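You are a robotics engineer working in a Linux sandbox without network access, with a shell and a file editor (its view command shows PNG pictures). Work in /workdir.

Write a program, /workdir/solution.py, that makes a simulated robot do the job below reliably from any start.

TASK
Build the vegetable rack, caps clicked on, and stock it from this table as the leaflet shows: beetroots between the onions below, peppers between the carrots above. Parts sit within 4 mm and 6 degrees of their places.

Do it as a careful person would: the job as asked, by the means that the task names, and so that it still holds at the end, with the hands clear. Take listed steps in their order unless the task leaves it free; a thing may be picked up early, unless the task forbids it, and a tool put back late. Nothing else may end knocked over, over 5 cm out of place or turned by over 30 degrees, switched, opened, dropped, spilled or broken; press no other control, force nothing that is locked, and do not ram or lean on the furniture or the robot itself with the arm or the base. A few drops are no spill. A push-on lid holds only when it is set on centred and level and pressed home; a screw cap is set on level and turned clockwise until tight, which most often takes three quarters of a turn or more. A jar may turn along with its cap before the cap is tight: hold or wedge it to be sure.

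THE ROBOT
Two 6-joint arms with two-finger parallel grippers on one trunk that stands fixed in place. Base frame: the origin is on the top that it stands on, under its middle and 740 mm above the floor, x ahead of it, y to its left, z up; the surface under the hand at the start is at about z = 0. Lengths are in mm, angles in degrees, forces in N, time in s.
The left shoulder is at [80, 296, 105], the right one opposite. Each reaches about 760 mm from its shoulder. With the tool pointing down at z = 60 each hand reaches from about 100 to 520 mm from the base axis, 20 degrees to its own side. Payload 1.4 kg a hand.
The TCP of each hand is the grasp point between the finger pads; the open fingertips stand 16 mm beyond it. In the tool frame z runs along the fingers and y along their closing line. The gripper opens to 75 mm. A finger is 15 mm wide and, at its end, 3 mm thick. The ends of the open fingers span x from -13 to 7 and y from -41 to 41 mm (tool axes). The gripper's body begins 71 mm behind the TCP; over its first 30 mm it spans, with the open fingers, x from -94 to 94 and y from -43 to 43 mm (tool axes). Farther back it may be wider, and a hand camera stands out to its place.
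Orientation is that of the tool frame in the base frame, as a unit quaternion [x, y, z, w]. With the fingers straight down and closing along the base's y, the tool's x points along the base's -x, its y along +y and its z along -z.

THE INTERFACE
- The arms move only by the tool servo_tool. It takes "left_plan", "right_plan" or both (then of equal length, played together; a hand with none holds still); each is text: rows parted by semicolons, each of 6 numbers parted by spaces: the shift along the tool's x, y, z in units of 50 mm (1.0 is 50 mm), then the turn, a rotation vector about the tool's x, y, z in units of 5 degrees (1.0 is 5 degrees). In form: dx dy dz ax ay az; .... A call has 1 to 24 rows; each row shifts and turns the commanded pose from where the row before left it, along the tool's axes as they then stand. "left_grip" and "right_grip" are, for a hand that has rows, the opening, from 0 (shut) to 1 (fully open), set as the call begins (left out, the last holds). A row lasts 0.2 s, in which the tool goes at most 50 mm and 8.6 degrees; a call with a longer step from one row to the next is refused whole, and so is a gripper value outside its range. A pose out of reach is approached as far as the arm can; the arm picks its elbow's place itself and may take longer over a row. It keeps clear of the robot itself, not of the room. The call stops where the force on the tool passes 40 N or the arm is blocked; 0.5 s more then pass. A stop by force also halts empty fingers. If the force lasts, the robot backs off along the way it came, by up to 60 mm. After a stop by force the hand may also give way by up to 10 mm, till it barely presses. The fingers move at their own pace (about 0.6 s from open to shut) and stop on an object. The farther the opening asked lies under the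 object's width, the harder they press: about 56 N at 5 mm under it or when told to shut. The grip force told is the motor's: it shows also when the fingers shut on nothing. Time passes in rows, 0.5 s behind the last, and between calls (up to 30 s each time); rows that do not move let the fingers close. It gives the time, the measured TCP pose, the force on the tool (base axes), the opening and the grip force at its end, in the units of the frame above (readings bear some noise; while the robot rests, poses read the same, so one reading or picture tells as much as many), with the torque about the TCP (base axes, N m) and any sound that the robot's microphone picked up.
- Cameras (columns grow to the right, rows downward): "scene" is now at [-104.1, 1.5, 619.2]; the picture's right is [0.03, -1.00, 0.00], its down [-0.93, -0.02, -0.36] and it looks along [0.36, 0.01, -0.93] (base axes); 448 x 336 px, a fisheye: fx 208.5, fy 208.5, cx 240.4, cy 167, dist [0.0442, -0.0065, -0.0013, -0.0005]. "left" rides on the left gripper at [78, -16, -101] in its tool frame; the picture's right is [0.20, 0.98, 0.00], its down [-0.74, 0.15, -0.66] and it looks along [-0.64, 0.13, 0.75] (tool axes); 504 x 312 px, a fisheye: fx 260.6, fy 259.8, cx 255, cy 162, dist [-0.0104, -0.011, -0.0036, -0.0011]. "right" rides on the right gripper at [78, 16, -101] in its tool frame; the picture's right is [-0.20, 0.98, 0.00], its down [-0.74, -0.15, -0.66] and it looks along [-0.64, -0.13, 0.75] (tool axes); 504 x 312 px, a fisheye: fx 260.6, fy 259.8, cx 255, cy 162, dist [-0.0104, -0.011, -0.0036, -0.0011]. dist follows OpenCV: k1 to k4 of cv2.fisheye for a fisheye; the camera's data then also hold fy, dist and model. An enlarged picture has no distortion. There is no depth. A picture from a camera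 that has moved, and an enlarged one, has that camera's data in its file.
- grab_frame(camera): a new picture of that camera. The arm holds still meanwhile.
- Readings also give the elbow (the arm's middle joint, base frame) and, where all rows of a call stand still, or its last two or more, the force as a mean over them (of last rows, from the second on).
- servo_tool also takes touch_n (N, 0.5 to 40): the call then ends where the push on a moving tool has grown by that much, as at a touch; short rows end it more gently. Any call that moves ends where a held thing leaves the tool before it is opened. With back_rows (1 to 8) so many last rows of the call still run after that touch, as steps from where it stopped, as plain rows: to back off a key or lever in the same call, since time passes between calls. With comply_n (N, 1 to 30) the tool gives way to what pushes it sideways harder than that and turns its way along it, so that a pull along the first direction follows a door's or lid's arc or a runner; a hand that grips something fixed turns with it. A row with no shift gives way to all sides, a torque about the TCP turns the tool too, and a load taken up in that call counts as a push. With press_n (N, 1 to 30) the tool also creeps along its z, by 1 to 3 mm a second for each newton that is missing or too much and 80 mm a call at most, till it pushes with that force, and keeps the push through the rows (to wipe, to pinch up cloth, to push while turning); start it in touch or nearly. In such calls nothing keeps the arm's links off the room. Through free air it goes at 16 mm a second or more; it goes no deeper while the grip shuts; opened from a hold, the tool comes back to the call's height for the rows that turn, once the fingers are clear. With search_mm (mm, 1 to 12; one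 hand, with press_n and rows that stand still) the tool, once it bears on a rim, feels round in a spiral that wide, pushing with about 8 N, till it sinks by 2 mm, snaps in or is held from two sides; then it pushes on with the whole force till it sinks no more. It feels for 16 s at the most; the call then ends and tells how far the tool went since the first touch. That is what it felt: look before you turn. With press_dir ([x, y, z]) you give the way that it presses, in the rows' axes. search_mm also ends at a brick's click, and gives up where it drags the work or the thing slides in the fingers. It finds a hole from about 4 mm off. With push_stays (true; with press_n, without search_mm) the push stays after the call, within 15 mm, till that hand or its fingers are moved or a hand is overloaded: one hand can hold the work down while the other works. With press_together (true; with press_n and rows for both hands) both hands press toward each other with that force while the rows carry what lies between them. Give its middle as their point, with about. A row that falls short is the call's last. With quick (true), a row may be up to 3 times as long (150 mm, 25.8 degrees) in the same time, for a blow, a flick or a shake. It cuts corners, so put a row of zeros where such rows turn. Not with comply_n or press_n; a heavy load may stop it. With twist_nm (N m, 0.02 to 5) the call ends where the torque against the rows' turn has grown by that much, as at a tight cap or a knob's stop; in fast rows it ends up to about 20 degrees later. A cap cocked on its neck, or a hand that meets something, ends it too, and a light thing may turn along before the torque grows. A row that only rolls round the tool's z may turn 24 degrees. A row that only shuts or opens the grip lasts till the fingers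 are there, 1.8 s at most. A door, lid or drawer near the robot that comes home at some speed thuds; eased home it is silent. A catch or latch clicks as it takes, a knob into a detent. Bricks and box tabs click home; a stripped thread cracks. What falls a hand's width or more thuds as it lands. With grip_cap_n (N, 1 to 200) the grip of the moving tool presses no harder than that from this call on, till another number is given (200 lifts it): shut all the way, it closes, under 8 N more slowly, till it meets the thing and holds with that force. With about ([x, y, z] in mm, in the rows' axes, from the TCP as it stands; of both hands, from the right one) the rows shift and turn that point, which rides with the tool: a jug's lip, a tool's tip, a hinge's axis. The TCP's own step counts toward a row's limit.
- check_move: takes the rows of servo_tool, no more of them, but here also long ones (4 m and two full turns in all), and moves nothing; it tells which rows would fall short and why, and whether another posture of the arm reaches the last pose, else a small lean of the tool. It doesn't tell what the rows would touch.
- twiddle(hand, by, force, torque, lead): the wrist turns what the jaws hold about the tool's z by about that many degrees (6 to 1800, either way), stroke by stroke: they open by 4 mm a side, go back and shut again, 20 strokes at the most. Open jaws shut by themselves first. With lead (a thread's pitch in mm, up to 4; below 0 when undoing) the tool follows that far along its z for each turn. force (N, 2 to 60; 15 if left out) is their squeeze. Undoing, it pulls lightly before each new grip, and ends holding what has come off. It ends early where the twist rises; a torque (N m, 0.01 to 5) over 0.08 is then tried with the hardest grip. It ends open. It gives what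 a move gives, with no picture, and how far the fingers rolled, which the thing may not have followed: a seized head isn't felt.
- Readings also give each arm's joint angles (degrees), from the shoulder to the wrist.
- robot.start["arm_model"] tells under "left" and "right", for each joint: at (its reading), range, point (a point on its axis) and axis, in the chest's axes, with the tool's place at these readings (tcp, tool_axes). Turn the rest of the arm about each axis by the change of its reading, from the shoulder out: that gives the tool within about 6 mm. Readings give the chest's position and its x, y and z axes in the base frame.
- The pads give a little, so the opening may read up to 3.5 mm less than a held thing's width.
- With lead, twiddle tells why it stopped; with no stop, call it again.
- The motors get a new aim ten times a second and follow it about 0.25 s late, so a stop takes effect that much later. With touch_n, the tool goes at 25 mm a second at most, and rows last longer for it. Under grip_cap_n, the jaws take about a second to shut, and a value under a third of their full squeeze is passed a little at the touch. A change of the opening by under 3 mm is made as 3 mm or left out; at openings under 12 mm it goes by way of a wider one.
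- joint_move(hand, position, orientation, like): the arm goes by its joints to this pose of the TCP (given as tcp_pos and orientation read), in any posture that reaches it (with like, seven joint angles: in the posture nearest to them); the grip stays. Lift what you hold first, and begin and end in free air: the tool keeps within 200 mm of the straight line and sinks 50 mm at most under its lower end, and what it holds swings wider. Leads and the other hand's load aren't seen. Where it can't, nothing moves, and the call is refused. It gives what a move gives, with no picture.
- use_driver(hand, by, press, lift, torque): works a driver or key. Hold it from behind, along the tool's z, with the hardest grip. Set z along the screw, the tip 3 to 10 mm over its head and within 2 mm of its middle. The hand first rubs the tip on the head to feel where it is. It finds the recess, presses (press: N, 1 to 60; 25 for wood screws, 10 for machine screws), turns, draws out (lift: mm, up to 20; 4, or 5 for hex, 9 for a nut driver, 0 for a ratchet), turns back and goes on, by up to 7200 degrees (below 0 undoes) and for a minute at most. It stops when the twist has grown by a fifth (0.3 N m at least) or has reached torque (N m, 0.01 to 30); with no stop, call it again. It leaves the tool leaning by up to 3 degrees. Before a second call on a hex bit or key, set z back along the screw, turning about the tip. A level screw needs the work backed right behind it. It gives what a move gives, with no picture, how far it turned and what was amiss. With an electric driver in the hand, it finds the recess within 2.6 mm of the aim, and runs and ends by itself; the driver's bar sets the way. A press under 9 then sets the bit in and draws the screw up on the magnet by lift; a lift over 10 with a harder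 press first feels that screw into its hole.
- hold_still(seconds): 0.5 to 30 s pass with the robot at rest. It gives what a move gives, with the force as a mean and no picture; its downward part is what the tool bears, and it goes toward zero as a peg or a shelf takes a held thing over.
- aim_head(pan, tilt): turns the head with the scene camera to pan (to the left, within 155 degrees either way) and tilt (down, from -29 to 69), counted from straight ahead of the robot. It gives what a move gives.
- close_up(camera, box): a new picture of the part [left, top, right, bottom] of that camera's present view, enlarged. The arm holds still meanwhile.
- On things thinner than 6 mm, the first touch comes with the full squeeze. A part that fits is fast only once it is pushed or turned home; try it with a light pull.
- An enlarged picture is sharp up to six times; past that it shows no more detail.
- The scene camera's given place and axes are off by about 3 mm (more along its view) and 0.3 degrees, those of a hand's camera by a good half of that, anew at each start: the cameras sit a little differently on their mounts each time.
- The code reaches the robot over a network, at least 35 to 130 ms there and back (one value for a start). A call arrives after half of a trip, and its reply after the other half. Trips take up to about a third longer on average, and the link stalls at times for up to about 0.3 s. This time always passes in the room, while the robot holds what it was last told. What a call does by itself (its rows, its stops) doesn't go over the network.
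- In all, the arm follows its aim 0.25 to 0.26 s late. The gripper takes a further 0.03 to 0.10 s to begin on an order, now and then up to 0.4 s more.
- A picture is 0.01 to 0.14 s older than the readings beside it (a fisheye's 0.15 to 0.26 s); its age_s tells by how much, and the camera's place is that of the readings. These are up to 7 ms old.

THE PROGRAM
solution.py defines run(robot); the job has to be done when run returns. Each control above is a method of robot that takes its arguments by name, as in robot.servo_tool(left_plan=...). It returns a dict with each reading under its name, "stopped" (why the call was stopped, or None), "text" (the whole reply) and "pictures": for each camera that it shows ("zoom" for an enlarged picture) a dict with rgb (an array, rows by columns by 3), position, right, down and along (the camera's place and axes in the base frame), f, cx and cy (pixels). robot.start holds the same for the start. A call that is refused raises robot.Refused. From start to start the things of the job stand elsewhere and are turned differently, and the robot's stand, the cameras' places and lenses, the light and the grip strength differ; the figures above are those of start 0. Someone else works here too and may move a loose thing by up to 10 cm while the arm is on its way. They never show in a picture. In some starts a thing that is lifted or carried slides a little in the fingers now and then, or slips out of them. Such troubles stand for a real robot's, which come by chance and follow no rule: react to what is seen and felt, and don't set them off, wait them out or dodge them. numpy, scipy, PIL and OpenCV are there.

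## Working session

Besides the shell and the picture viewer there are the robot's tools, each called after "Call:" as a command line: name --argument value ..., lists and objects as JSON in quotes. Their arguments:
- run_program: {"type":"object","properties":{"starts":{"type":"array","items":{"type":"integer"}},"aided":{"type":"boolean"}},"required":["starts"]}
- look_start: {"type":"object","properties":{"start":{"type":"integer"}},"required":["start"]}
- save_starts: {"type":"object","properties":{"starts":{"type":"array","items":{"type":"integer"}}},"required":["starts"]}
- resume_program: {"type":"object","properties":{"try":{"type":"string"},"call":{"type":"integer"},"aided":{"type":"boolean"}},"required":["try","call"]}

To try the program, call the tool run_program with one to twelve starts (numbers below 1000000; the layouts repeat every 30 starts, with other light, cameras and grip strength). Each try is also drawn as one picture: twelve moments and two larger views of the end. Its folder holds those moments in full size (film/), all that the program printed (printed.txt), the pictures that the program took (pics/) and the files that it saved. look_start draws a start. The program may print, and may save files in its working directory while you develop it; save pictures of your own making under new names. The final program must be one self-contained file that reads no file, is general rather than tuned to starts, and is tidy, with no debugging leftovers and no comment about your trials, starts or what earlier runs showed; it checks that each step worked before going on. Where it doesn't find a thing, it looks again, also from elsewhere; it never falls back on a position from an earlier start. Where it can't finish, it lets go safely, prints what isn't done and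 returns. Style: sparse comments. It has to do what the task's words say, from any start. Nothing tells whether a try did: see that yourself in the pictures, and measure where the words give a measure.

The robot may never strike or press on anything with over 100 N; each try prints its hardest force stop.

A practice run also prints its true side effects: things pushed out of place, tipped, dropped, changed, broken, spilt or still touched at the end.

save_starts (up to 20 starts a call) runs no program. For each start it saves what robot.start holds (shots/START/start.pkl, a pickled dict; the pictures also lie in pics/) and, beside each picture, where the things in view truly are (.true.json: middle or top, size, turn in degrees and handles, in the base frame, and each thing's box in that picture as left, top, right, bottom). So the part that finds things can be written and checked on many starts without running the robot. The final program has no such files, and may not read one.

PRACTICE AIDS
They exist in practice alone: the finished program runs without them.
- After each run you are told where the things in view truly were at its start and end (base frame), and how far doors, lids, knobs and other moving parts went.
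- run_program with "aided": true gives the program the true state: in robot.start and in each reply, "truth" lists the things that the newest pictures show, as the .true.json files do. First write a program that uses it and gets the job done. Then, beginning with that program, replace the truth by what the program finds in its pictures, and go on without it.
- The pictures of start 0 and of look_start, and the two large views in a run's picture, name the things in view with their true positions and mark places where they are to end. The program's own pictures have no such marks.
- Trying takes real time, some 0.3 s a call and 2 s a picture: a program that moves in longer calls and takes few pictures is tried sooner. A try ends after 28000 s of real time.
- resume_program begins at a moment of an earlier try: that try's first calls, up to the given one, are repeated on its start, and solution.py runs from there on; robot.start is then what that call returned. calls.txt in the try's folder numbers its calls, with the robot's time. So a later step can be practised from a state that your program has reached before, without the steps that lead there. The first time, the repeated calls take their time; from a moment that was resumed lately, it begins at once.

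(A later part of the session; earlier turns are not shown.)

```bash
cd /workdir && ls -la . src dev tmp | head -150 && wc -l src/*.py
```

```text
.:
total 136
drwxr-xr-x  9 agent agent  4096 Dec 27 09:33 .
drwxr-xr-x 22 root  root   4096 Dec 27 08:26 ..
-rwxr-xr-x  1 agent agent   305 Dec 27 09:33 build.sh
drwxr-xr-x  2 agent agent  4096 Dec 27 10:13 dev
drwxr-xr-x  2 agent agent  4096 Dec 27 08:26 pics
drwxr-xr-x 28 agent agent  4096 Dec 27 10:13 runs
drwxr-xr-x 32 agent agent  4096 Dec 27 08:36 shots
-rw-r--r--  1 agent agent 93512 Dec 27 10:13 solution.py
drwxr-xr-x  2 agent agent  4096 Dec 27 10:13 src
drwxr-xr-x  3 agent agent  4096 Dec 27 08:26 start0
drwxr-xr-x  2 agent agent  4096 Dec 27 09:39 tmp

dev:
total 84
drwxr-xr-x 2 agent agent 4096 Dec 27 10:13 .
drwxr-xr-x 9 agent agent 4096 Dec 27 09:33 ..
-rw-r--r-- 1 agent agent  817 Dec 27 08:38 e1.py
-rw-r--r-- 1 agent agent 2290 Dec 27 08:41 e2.py
-rw-r--r-- 1 agent agent  900 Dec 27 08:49 e3.py
-rw-r--r-- 1 agent agent 1774 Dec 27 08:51 e4.py
-rw-r--r-- 1 agent agent  405 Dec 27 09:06 e5.py
-rw-r--r-- 1 agent agent 8028 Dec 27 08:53 fit0.py
-rw-r--r-- 1 agent agent   31 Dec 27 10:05 full.py
-rw-r--r-- 1 agent agent 7059 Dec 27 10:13 harness.py
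-rw-r--r-- 1 agent agent 4282 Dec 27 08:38 lib0.py
-rw-r--r-- 1 agent agent  168 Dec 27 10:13 rack.py
-rw-r--r-- 1 agent agent   82 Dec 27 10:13 resume.py
-rw-r--r-- 1 agent agent  209 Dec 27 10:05 state.py
-rw-r--r-- 1 agent agent  180 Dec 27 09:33 t1.py
-rw-r--r-- 1 agent agent  295 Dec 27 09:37 t2.py
-rw-r--r-- 1 agent agent  645 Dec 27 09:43 t3.py
-rw-r--r-- 1 agent agent 1362 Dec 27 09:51 t4.py

src:
total 104
drwxr-xr-x 2 agent agent  4096 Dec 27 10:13 .
drwxr-xr-x 9 agent agent  4096 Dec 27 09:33 ..
-rw-r--r-- 1 agent agent  3206 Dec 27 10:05 p1_geometry.py
-rw-r--r-- 1 agent agent 20255 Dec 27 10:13 p2_vision.py
-rw-r--r-- 1 agent agent 13800 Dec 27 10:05 p3_arm.py
-rw-r--r-- 1 agent agent 14083 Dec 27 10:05 p4_plan.py
-rw-r--r-- 1 agent agent 16830 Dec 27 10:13 p5_table.py
-rw-r--r-- 1 agent agent 18111 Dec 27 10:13 p6_job.py

tmp:
total 125396
drwxr-xr-x 2 agent agent      4096 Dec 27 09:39 .
drwxr-xr-x 9 agent agent      4096 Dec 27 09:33 ..
-rw-r--r-- 1 agent agent   1191275 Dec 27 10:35 a.png
-rw-r--r-- 1 agent agent   2274328 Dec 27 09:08 b.png
-rw-r--r-- 1 agent agent       482 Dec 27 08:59 c1.py
-rw-r--r-- 1 agent agent      2426 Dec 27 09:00 c2.py
-rw-r--r-- 1 agent agent     11690 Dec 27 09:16 cams.pkl
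-rw-r--r-- 1 agent agent       581 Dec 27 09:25 caps.py
-rw-r--r-- 1 agent agent      1662 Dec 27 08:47 carve.py
-rw-r--r-- 1 agent agent      2683 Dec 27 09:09 col.py
-rw-r--r-- 1 agent agent      3832 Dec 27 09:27 f1.py
-rw-r--r-- 1 agent agent 116440733 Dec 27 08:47 f2.pkl
-rw-r--r-- 1 agent agent      2527 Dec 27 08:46 f2.py
-rw-r--r-- 1 agent agent       695 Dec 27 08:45 f3.py
-rw-r--r-- 1 agent agent       681 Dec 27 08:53 f4.py
-rw-r--r-- 1 agent agent      1175 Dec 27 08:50 g.py
-rw-r--r-- 1 agent agent      1559 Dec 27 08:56 h.py
-rw-r--r-- 1 agent agent   1674164 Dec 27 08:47 hull.npy
-rw-r--r-- 1 agent agent      1044 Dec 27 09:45 k1.py
-rw-r--r-- 1 agent agent       805 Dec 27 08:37 kin0.py
-rw-r--r-- 1 agent agent   2668967 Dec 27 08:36 m0.png
-rw-r--r-- 1 agent agent   2667344 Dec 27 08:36 m1.png
-rw-r--r-- 1 agent agent   1338033 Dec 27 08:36 m2.png
-rw-r--r-- 1 agent agent       572 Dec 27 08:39 mm.py
-rw-r--r-- 1 agent agent      1068 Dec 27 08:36 mont.py
-rw-r--r-- 1 agent agent       820 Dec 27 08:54 o.py
-rw-r--r-- 1 agent agent       587 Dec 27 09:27 o1
-rw-r--r-- 1 agent agent      6621 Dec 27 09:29 o2
-rw-r--r-- 1 agent agent       940 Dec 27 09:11 o2.py
-rw-r--r-- 1 agent agent       834 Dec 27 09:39 pk.py
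-rw-r--r-- 1 agent agent       646 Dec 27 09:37 r1.py
-rw-r--r-- 1 agent agent      1126 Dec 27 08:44 rect.py
-rw-r--r-- 1 agent agent       579 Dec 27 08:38 t1.py
-rw-r--r-- 1 agent agent      2335 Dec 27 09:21 v1.py
-rw-r--r-- 1 agent agent      1080 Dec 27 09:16 v2.py
-rw-r--r-- 1 agent agent       931 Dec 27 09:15 v3.py
-rw-r--r-- 1 agent agent      2726 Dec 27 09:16 v4.py
-rw-r--r-- 1 agent agent      1239 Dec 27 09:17 v5.py
  111 src/p1_geometry.py
  387 src/p2_vision.py
  297 src/p3_arm.py
  311 src/p4_plan.py
  333 src/p5_table.py
  392 src/p6_job.py
 1831 total
```

```bash
cd /workdir && cat src/p1_geometry.py src/p2_vision.py
```

```text
"""Builds the vegetable rack and stocks it as the leaflet shows.

Lengths are in mm and angles in degrees. A pose is a 4 x 4 matrix, and a step
is a shift followed by a rotation vector, both along the world's axes.
"""
import contextlib
import copy
import itertools

import cv2
import numpy as np
from scipy.sparse.csgraph import dijkstra
from scipy.spatial.transform import Rotation

norm = np.linalg.norm


class Setback(Exception):
    """A step did not work out; the table has to be looked at again."""


# ---------------------------------------------------------------- geometry

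def shift(x=0.0, y=0.0, z=0.0):
    place = np.stack(np.broadcast_arrays(x, y, z), -1)
    pose = np.tile(np.eye(4), place.shape[:-1] + (1, 1))
    pose[..., :3, 3] = place
    return pose


def turn(axis, angle):
    i, j = {"x": (1, 2), "y": (2, 0), "z": (0, 1)}[axis]
    angle = np.radians(angle)
    pose = np.tile(np.eye(4), np.shape(angle) + (1, 1))
    pose[..., i, i] = pose[..., j, j] = np.cos(angle)
    pose[..., j, i] = np.sin(angle)
    pose[..., i, j] = -np.sin(angle)
    return pose


def inv(pose):
    return np.linalg.inv(pose)


def apply(pose, points):
    return np.asarray(points) @ np.swapaxes(pose[..., :3, :3], -1, -2) + pose[..., None, :3, 3]


def unit(vectors):
    return vectors / (norm(vectors, axis=-1, keepdims=True) + 1e-12)


def stepped(pose, step):
    step = np.asarray(step, float)
    spin = Rotation.from_rotvec(step[..., 3:].reshape(-1, 3), degrees=True).as_matrix()
    result = shift(*np.moveaxis(pose[..., :3, 3] + step[..., :3], -1, 0))
    result[..., :3, :3] = spin.reshape(step.shape[:-1] + (3, 3)) @ pose[..., :3, :3]
    return result


def step_between(a, b):
    spin = b[..., :3, :3] @ np.swapaxes(a[..., :3, :3], -1, -2)
    angles = Rotation.from_matrix(spin.reshape(-1, 3, 3)).as_rotvec(degrees=True)
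    return np.concatenate([b[..., :3, 3] - a[..., :3, 3], angles.reshape(spin.shape[:-1])], -1)


def distance(a, b):
    return norm(a[..., :3, 3] - b[..., :3, 3], axis=-1)


def tilt(pose):
    return np.degrees(np.arccos(np.clip(pose[..., 2, 2], -1, 1)))


def heading(pose):
    return np.degrees(np.arctan2(pose[..., 1, 0], pose[..., 0, 0]))


def levelled(pose, height):
    return shift(pose[0, 3], pose[1, 3], height) @ turn("z", heading(pose))


def grid(*axes):
    return np.array(list(itertools.product(*axes)), float)


def span(reach, pitch):
    count = int(reach / pitch)
    return pitch * np.arange(-count, count + 1)


def spread(frame, sigmas):
    """Covariance of a step, from sigmas along and about the axes of frame."""
    gain = np.kron(np.eye(2), frame[:3, :3]) * sigmas
    return gain @ gain.T


def carried(cover, source, target):
    """The covariance of a step of source, as it shows at target."""
    gain = np.eye(6)
    gain[:3, 3:] = np.radians(np.cross(np.eye(3), target[:3, 3] - source[:3, 3]).T)
    return gain @ cover @ gain.T


def slopes(function, at, size=0.01):
    """Derivative of a pose with respect to each of its parameters, as steps."""
    return step_between(function(at), function(at + size * np.eye(len(at)))).T / size


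def ramp(value, zero, one):
    return np.clip((value - zero) / (one - zero), 0, 1)


# ------------------------------------------------------------------ shapes

class Shape:
    """A thing as a union of convex parts, true to rough mm; edges mislead inside a box of half size blurred."""

    def __init__(self, colour, parts, rough=0.1, blurred=(0, 0, 0)):
        self.colour, self.rough, self.blurred = colour, rough, blurred
        self.points = np.vstack(parts)
        self.cuts = np.cumsum([0] + [len(part) for part in parts])


def ring(radius, z, centre=(0, 0), count=32):
    angle = np.arange(count) * 2 * np.pi / count
    return np.c_[centre[0] + radius * np.cos(angle), centre[1] + radius * np.sin(angle), np.full(count, z)]


def turned(profile, centre=(0, 0)):
    return np.vstack([ring(radius, z, centre) for z, radius in profile])


def ball(radius):
    angle = np.radians(np.arange(-82.5, 90, 15))
    return turned(zip(radius * np.sin(angle), radius * np.cos(angle)))


def bars(length, width, low, high, count=8):
    ends = np.linspace(-length / 2, length / 2, count + 1)
    return [grid(pair, (-width / 2, width / 2), (low, high)) for pair in zip(ends, ends[1:])]


def basket_wall(z, out):
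    """Half length, half width and corner radius of a basket's wall."""
    grown = 0.099 * z + out
    return 107.5 + grown, 72.7 + grown, 10.7 + grown


def rounded_loop(a, b, radius, z):
    pieces = []
    for k, sign in enumerate(((1, 1), (-1, 1), (-1, -1), (1, -1))):
        angle = np.radians(90 * k + np.linspace(0, 90, 6))
        arc = np.multiply(sign, (a - radius, b - radius)) + radius * np.c_[np.cos(angle), np.sin(angle)]
        following = arc[-1] * ((1, -1) if k % 2 else (-1, 1))
        pieces += [arc, np.linspace(arc[-1], following, 9 if k % 2 else 13)[1:-1]]
    loop = np.vstack(pieces)
    return np.c_[loop, np.full(len(loop), z)]


def basket_shape(colour, lug_radius, lug_foot):
    half, low, high = 0.92, 14.45, 47.8
    parts = []

    def band(loops, indices=None):
        for i in indices or range(len(loops[0])):
            parts.append(np.array([loop[j] for loop in loops for j in (i - 1, i)]))

    def wall(z, out):
        return rounded_loop(*basket_wall(z, out), z)

    parts.append(np.vstack([wall(0, 0), wall(3, 0)]))
    band([wall(0, 0), wall(0, -2 * half), wall(low, half), wall(low, -half)])
    band([wall(z, out) for z in (high, 59.8) for out in (-half, half)])
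    band([rounded_loop(114.8 + x, 79.9 + x, 18 + x, 59.8 + y) for x, y, _ in ring(2.1, 0, count=12)])
    slots = ((15, 12.55, 6.28), (10, 11.83, 5.7))
    for side in range(4):
        (count, pitch, width), other = slots[side % 2], slots[1 - side % 2]
        first = (1 - count) / 2 * pitch - width / 2
        faces = []
        for z, out in itertools.product((low, high), (-half, half)):
            a, b, radius = basket_wall(z, out)
            a, b = (b, a) if side % 2 else (a, b)
            angle = np.radians(np.linspace(180, 90, 4))
            line = [(-a, (other[0] - 1) / 2 * other[1] + other[2] / 2)]
            line += list(np.c_[radius - a + radius * np.cos(angle), b - radius + radius * np.sin(angle)])
            line += [(first + k * pitch + e, b) for k in range(count) for e in (0, width)]
            faces.append(apply(turn("z", 90 * side), np.c_[line, np.full(len(line), z)]))
        band(faces, [*range(1, 6), *range(7, len(faces[0]), 2)])
    for x, y in LUGS:
        parts.append(turned([(lug_foot, lug_radius), (RIM, lug_radius)], (x, y)))
        parts.append(grid((x, np.sign(x) * 113), (y - 1.5, y + 1.5), (lug_foot + 2, RIM - 2)))
    return Shape(colour, parts, blurred=(112, 80, 12))


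LUGS = grid((-126.5, 126.5), (-50, 50))
RIM, FLOOR, RING_FOOT = 62.0, 3.0, 43.8
POST_LENGTH, SHOULDER = 190.0, 160.0
HOLDER_PLACES, HOLDER_FLOOR = (-90, -30, 30, 90), 6.0


def basket_screens():
    """A basket's floor and walls, each as a plane's normal and offset and as the corners of what it hides."""
    screens = [((0, 0, 1), 0, rounded_loop(*basket_wall(0, 1), 0))]
    for side in range(4):
        (a, b), (c, d) = (basket_wall(z, out)[:2][::1 - 2 * (side % 2)] for z, out in ((0, 1), (RIM, 3)))
        corners = np.vstack([grid((-a, a), (b, b - 3), [0]), grid((-c, c), (d, d - 6), [RIM + 1])])
        screens.append((turn("z", 90 * side)[:3, 1], d - 3, apply(turn("z", 90 * side), corners)))
    return screens


SCREENS = basket_screens()
LUG_HULLS = {kind: np.array([turned([(foot, 13), (RIM, 13)], lug) for lug in LUGS])
             for kind, foot in (("green", 0), ("yellow", RING_FOOT))}
SHAPES = {
    "green": basket_shape("green", 11.5, 0.0),
    "yellow": basket_shape("yellow", 12.0, RING_FOOT),
    "holder": Shape("wood", bars(240, 64, 0, 5) + bars(231, 40, 0, 35.5)),
    "post": Shape("white", [turned([(z, 7.5), (z + 20, 7.5)]) for z in range(0, 160, 20)]
                  + [turned([(SHOULDER, 4.8), (186, 4.8), (POST_LENGTH, 2.4)])], 0.25),
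    "cap": Shape("red", [turned([(0, 11.3), (18, 10.3)])], 0.5),
    "onion": Shape("purple", [ball(25)], 0.8),
    "beetroot": Shape("purple", [ball(23)], 1.0),
    "pepper": Shape("pepper", [turned([(-37, 12), (-30, 19), (-12, 24), (8, 26), (18, 24), (25, 16)])], 1.2),
    "carrot": Shape("orange", [turned([(-72, 3), (-66, 6.5), (-30, 10.5), (10, 13.5), (50, 15.5), (66, 14.5),
                                       (72, 8)])], 1.0),
}


# ------------------------------------------------------------------ vision

# Limits (from 0 to 1, from 1 to 0) on magenta = log(rb / gg) and warmth = log(r / b) / 2.
COLOURS = {
    "green": {"magenta": (-9, -8, -0.8, -0.3), "warmth": (-9, -8, 0.15, 0.35)},
    "yellow": {"magenta": (-9, -8, -0.8, -0.4), "warmth": (0.3, 0.55, 8, 9), "redness": (-0.05, 0.1, 8, 9)},
    "pepper": {"magenta": (-9, -8, -0.65, -0.4), "warmth": (0.1, 0.22, 8, 9), "redness": (-9, -8, 0.03, 0.15)},
    "orange": {"magenta": (-0.8, -0.55, 0.3, 0.6), "warmth": (0.5, 0.65, 8, 9)},
    "red": {"magenta": (0.45, 0.8, 8, 9), "warmth": (0.3, 0.5, 8, 9)},
    "purple": {"magenta": (-0.14, -0.02, 8, 9), "warmth": (0.12, 0.24, 0.62, 0.75)},
    "dusky": {"magenta": (-0.65, -0.4, 8, 9), "redness": (-0.12, 0.05, 8, 9), "warmth": (0.08, 0.2, 0.62, 0.75)},
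    "wood": {"magenta": (-0.55, -0.4, 0.03, 0.15), "warmth": (0.16, 0.28, 0.62, 0.75)},
    "white": {"magenta": (-0.6, -0.35, 0.05, 0.2), "warmth": (-0.12, -0.04, 0.3, 0.4), "light": (50, 70, 998, 999)},
}
SCATTER = np.random.default_rng(0).normal(size=(2000, 6)) * np.linspace(0, 1, 2000)[:, None] ** 0.2


class Shot:
    """A picture with its camera's pose, the doubt in that pose and the robot's outline."""

    def __init__(self, picture, pose, doubt):
        self.rgb = picture["rgb"].astype(np.float32)
        self.size = np.array(self.rgb.shape[1::-1])
        self.focal = np.array([picture["f"], picture.get("fy", picture["f"])])
        self.centre = np.array([picture["cx"], picture["cy"]]) - 0.5
        self.bend = picture["dist"] if picture.get("model") == "fisheye" else None
        self.pose, self.doubt = pose, doubt
        self.hidden = np.zeros(self.rgb.shape[:2], np.uint8)
        smooth = cv2.GaussianBlur(self.rgb, (0, 0), 0.7)
        r, g, b = np.moveaxis(np.log(smooth + 6), -1, 0)
        self.maps = {"magenta": r + b - 2 * g, "warmth": (r - b) / 2, "redness": r - g, "light": smooth.max(-1)}

    @property
    def eye(self):
        return self.pose[:3, 3]

    def colour(self, name):
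        if name not in self.maps:
            self.maps[name] = np.min([np.minimum(ramp(self.maps[key], a, b), ramp(self.maps[key], d, c))
                                      for key, (a, b, c, d) in COLOURS[name].items()], 0)
        return self.maps[name]

    def pixels(self, points):
        local = (points - self.eye) @ self.pose[:3, :3]
        flat, depth = local[..., :2], local[..., 2:]
        if self.bend is None:
            return self.centre + self.focal * flat / np.maximum(depth, 1)
        radius = norm(flat, axis=-1, keepdims=True) + 1e-9
        angle = np.minimum(np.arctan2(radius, depth), 1.5)
        angle = angle * np.polyval([*self.bend[::-1], 1], angle ** 2)
        return self.centre + self.focal * flat * angle / radius

    def sample(self, image, pixels, how=cv2.INTER_LINEAR):
        flat = np.asarray(pixels, np.float32).reshape(-1, 2)
        padded = np.resize(flat, (len(flat) // 1024 + 1, 1024, 2))
        values = cv2.remap(image, padded, None, how, borderMode=cv2.BORDER_REPLICATE)
        return values.reshape((-1,) + image.shape[2:])[:len(flat)].reshape(pixels.shape[:-1] + image.shape[2:])

    def shows(self, pixels, border=3):
        inside = ((pixels >= border) & (pixels < self.size - 1 - border)).all(-1)
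        return inside & (self.sample(self.hidden, pixels, cv2.INTER_NEAREST) == 0)

    def without(self, parts):
        """The same picture, with what the convex parts cover counted as unseen."""
        shot = copy.copy(self)
        shot.hidden = self.hidden.copy()
        for part in parts:
            front = part[(part - self.eye) @ self.pose[:3, 2] > 12]
            if len(front) > 2:
                corners = np.clip(self.pixels(front), -20000, 20000).astype(np.int32)
                cv2.fillConvexPoly(shot.hidden, cv2.convexHull(corners), 1)
        return shot

    def tinted(self, region):
        """The same picture, allowing for the green light on purple things within a convex region."""
        shot = copy.copy(self)
        inside = self.without([region]).hidden > self.hidden
        shot.maps = {**self.maps, "purple": np.where(inside, self.colour("dusky"), self.colour("purple"))}
        return shot

    def seen_share(self, shape, pose):
        return self.shows(self.pixels(apply(pose, shape.points))).mean()

    def box(self, points, margin):
        """A square part of the picture round points, for an enlarged picture."""
        pixels = np.clip(self.pixels(points), 0, self.size)
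        low, high = pixels.min(0), pixels.max(0)
        size = np.minimum(max((high - low).max() + 2 * margin, self.size[0] / 6), self.size)
        corner = np.clip((low + high - size) / 2, 0, self.size - size)
        return [int(value) for value in (*corner, *(corner + size))]

    def plan(self, name, height, area, pitch):
        """The map of that name as seen from above, at a height; also the points looked at."""
        xs, ys = (np.arange(low, high, pitch) for low, high in area)
        points = np.stack(np.broadcast_arrays(xs[:, None], ys, height), -1)
        pixels = self.pixels(points)
        return self.sample(self.colour(name), pixels) * self.shows(pixels, 0), points

    def outline(self, shape, pose, gap=1.4, pitch=4.0):
        """Points of the shape's silhouette that have gap pixels free outside, with pixels and normals."""
        pixels = np.clip(self.pixels(apply(pose, shape.points)), -2500, 2500).astype(np.float32)
        fine = np.round((pixels * 3 + 1) * 16).astype(np.int32)
        mask = np.zeros(self.size[::-1] * 3, np.uint8)
        edges = []
        for first, last in zip(shape.cuts, shape.cuts[1:]):
            hull = first + cv2.convexHull(pixels[first:last], returnPoints=False)[:, 0]
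            cv2.fillConvexPoly(mask, fine[hull], 1, 8, 4)
            edges.append(np.c_[hull, np.append(hull[1:], hull[0])])
        a, b = np.vstack(edges).T
        along = pixels[b] - pixels[a]
        length = norm(along, axis=1)
        run = np.cumsum(length)
        marks = np.arange(pitch / 2, run[-1], pitch)
        k = np.searchsorted(run, marks)
        share = ((run[k] - marks) / length[k])[:, None]
        points = shape.points[a[k]] * share + shape.points[b[k]] * (1 - share)
        normals = unit(along[k, ::-1] * (1, -1))
        spots = self.pixels(apply(pose, points))
        probes = spots[:, None] + np.r_[-1.4, np.linspace(0.6, gap, 6)][:, None] * normals[:, None]
        covered = self.sample(mask, probes * 3 + 1, cv2.INTER_NEAREST) > 0
        good = covered[:, 0] & ~covered[:, 1:].any(1) & self.shows(spots) & self.shows(probes[:, 0])
        good &= (np.abs(points) >= shape.blurred).any(1)
        return points[good], spots[good], normals[good]

    def edges(self, colour, spots, normals, reach):
        """Where the edge lies along each normal, to a fraction of a pixel, and whether it is clear."""
        offsets = np.arange(-reach - 2, reach + 2.1, 0.5)
        lines = spots[:, None] + offsets[:, None] * normals[:, None]
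        inner = np.r_[np.ones(4), np.zeros(5)][None].astype(np.float32) / 4
        drop = inner - inner[:, ::-1]
        share = self.sample(self.colour(colour), lines)
        if colour == "white":
            contrast = norm(cv2.filter2D(self.sample(self.rgb, lines), -1, drop), axis=-1)
            strength = cv2.filter2D(share, -1, inner) * contrast / (contrast + 9)
        else:
            strength = cv2.filter2D(share, -1, drop)
        strength, offsets = strength[:, 4:-4], offsets[4:-4]
        best = np.argmax(strength * (1 - 0.3 * np.abs(offsets) / reach), 1)
        found = spots + offsets[best, None] * normals
        near = np.arange(-2, 2.1, 0.25)
        rgb = self.sample(self.rgb, found[:, None] + near[:, None] * normals[:, None], cv2.INTER_CUBIC)
        if colour != "white":
            rgb = rgb - 0.7 * rgb.mean(-1, keepdims=True)
        across = rgb[:, -3:].mean(1) - rgb[:, :3].mean(1)
        slope = np.maximum(np.einsum("ijk,ik->ij", np.diff(rgb, axis=1), across), 0) ** 2
        found = found + (slope @ (near[1:] - 0.125) / (slope.sum(1) + 1e-9))[:, None] * normals
        return found, strength[np.arange(len(best)), best] > 0.45

    def scores(self, shape, pose, candidates, depths=(1.5, 4.0)):
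        """How well the silhouette fits the picture at each of the candidate poses near pose."""
        points, spots, normals = self.outline(shape, pose, gap=8, pitch=3)
        if len(points) < 12:
            return np.zeros(len(candidates))
        keep = np.linspace(0, len(points) - 1, min(len(points), 90)).astype(int)
        points, normals = points[keep], normals[keep]
        zoom = self.focal[0] / distance(self.pose, pose)
        spots = self.pixels(apply(candidates, points))
        image, total, count = self.colour(shape.colour), 0, 0
        for depth in depths:
            inner, outer = (spots + sign * max(depth * zoom, 1) * normals for sign in (-1, 1))
            if shape.colour == "white":
                contrast = norm(self.sample(self.rgb, inner) - self.sample(self.rgb, outer), axis=-1)
                value = self.sample(image, inner) * contrast / (contrast + 9)
            else:
                value = self.sample(image, inner) - 0.7 * self.sample(image, outer)
            seen = self.shows(inner) & self.shows(outer)
            for basket in {"green", "yellow"} - {shape.colour}:
                seen &= self.sample(self.colour(basket), inner) < 0.9
            total, count = total + (value * seen).sum(1), count + seen.sum(1)
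        return total / np.maximum(count, 0.7 * len(depths) * len(points))

    def search(self, shape, pose, candidates, depths=(1.5, 4.0)):
        scores = self.scores(shape, pose, candidates, depths)
        return candidates[scores.argmax()], scores.max()

    def fit(self, shape, pose, cover, start=None, reaches=(6, 4, 3, 2, 2)):
        """Updates a pose and its covariance by the silhouette's edges; also tells the share that matched."""
        prior = inv(cover)
        nudges = np.vstack([np.zeros(6), 0.01 * np.eye(6)])
        now = pose if start is None else start
        slack = max(0.6, shape.rough * self.focal[0] / distance(self.pose, pose))
        for reach in np.maximum(reaches, round(3 * slack)):
            points, spots, normals = self.outline(shape, now, gap=1.4 if reach <= 3 else 2.5 * reach)
            if len(points) < 12:
                return pose, cover, 0.0
            found, clear = self.edges(shape.colour, spots, normals, reach)
            for _ in range(3):
                misses = ((self.pixels(apply(stepped(now, nudges), points)) - found) * normals).sum(-1)
                rates = (misses[1:] - misses[0]) / 0.01
                weights = clear / (1 + (misses[0] / max(slack, reach / 4)) ** 2)
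                weights *= min(1, 60 / (weights.sum() + 1e-9)) / slack ** 2
                info = (rates * weights) @ rates.T
                pull = rates @ (weights * misses[0]) + prior @ step_between(pose, now)
                now = stepped(now, -np.linalg.solve(info + prior, pull))
        matched = (clear & (np.abs(misses[0]) < 2 * slack)).sum() / max(len(points), 30)
        doubt = carried(self.doubt, self.pose, now)
        ray = (now[:3, 3] - self.eye) / np.ptp(shape.points, axis=0).min()
        doubt[:3, :3] += shape.rough ** 2 * (4 * np.outer(ray, ray) + np.eye(3) / 4)
        blur = inv(np.eye(6) + info @ doubt)
        cover = inv(prior + blur @ info)
        return stepped(pose, cover @ blur @ (info + prior) @ step_between(pose, now)), cover, matched

    def locate(self, shape, pose, cover):
        """Searches as far as cover allows, then fits."""
        root = np.linalg.cholesky(cover + carried(self.doubt, self.pose, pose))
        start, size = pose, np.ptp(shape.points, axis=0).min()
        for scale, depth in ((1.4, min(size / 4, 8)), (0.35, 4)):
            start, _ = self.search(shape, start, stepped(start, scale * SCATTER @ root.T), (depth / 2.5, depth))
        return self.fit(shape, pose, cover, start)


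def patches(share, points, closing=1):
    """The connected patches of a plan view, each as its points."""
    kernel = cv2.getStructuringElement(cv2.MORPH_ELLIPSE, (2 * closing + 1,) * 2)
    mask = cv2.morphologyEx((share > 0.5).astype(np.uint8), cv2.MORPH_CLOSE, kernel)
    mask = cv2.morphologyEx(mask, cv2.MORPH_OPEN, np.ones((3, 3), np.uint8))
    count, labels, stats, _ = cv2.connectedComponentsWithStats(mask)
    return [points[labels == k] for k in range(1, count) if stats[k, cv2.CC_STAT_AREA] > 20]


def frame_of(patch):
    """Pose, length and width of the smallest rectangle round a patch."""
    (x, y), (length, width), angle = cv2.minAreaRect(patch[:, :2].astype(np.float32))
    if width > length:
        length, width, angle = width, length, angle + 90
    return shift(x, y, patch[0, 2]) @ turn("z", angle), length, width


# How each loose thing may rest: its pose over the surface, and the height at which it looks widest.
RESTS = {
    "onion": [(shift(z=25), 25)],
    "beetroot": [(shift(z=23), 23)],
    "pepper": [(shift(z=38), 35)],
    "carrot": [(shift(z=13.5) @ turn("y", 86), 14)],
    "cap": [(shift(), 9)],
}


def detect(shot, kind, floor, area):
    """Poses and scores of the things of a kind that rest at the height floor."""
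    shape, found = SHAPES[kind], []
    size = np.ptp(shape.points, axis=0)
    for rest, middle in RESTS[kind]:
        for patch in patches(*shot.plan(shape.colour, floor + middle, area, 2), 2):
            if not 0.2 < 4 * len(patch) / (size[0] * size[2]) < 16:
                continue
            centre = shift(*patch.mean(0)[:2], floor)
            if tilt(rest) < 45:
                places = np.unique((patch[:, None, :2] + grid((-4, 4), (-4, 4))).reshape(-1, 2), axis=0)
                places = places[::len(places) // 2500 + 1]
                trials = [(centre @ rest, shift(places[:, 0], places[:, 1], floor) @ rest)]
            else:
                steps = grid(span(12, 2), span(12, 2), [0], [0], [0], span(9, 3))
                axis = np.linalg.eigh(np.cov(patch[:, :2].T))[1][:, 1]
                along = np.degrees(np.arctan2(axis[1], axis[0]))
                poses = [centre @ turn("z", along + flip) @ rest for flip in (0, 180)]
                trials = [(pose, stepped(pose, steps)) for pose in poses]
            poses = np.vstack([candidates for _, candidates in trials])
            scores = np.concatenate([shot.scores(shape, *trial, (1.5, 4, size[0] / 4)) for trial in trials])
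            while scores.max() > 0.45:
                best = scores.argmax()
                found.append((poses[best], scores[best]))
                scores[distance(poses, poses[best]) < max(size[0], 0.4 * size[2])] = 0
    return found


def purple_kind(shot, pose):
    spots = shot.pixels(pose[:3, 3] + grid(*[span(12, 6)] * 3))
    return "onion" if np.median(shot.sample(shot.maps["magenta"], spots)) > 0.25 else "beetroot"
```

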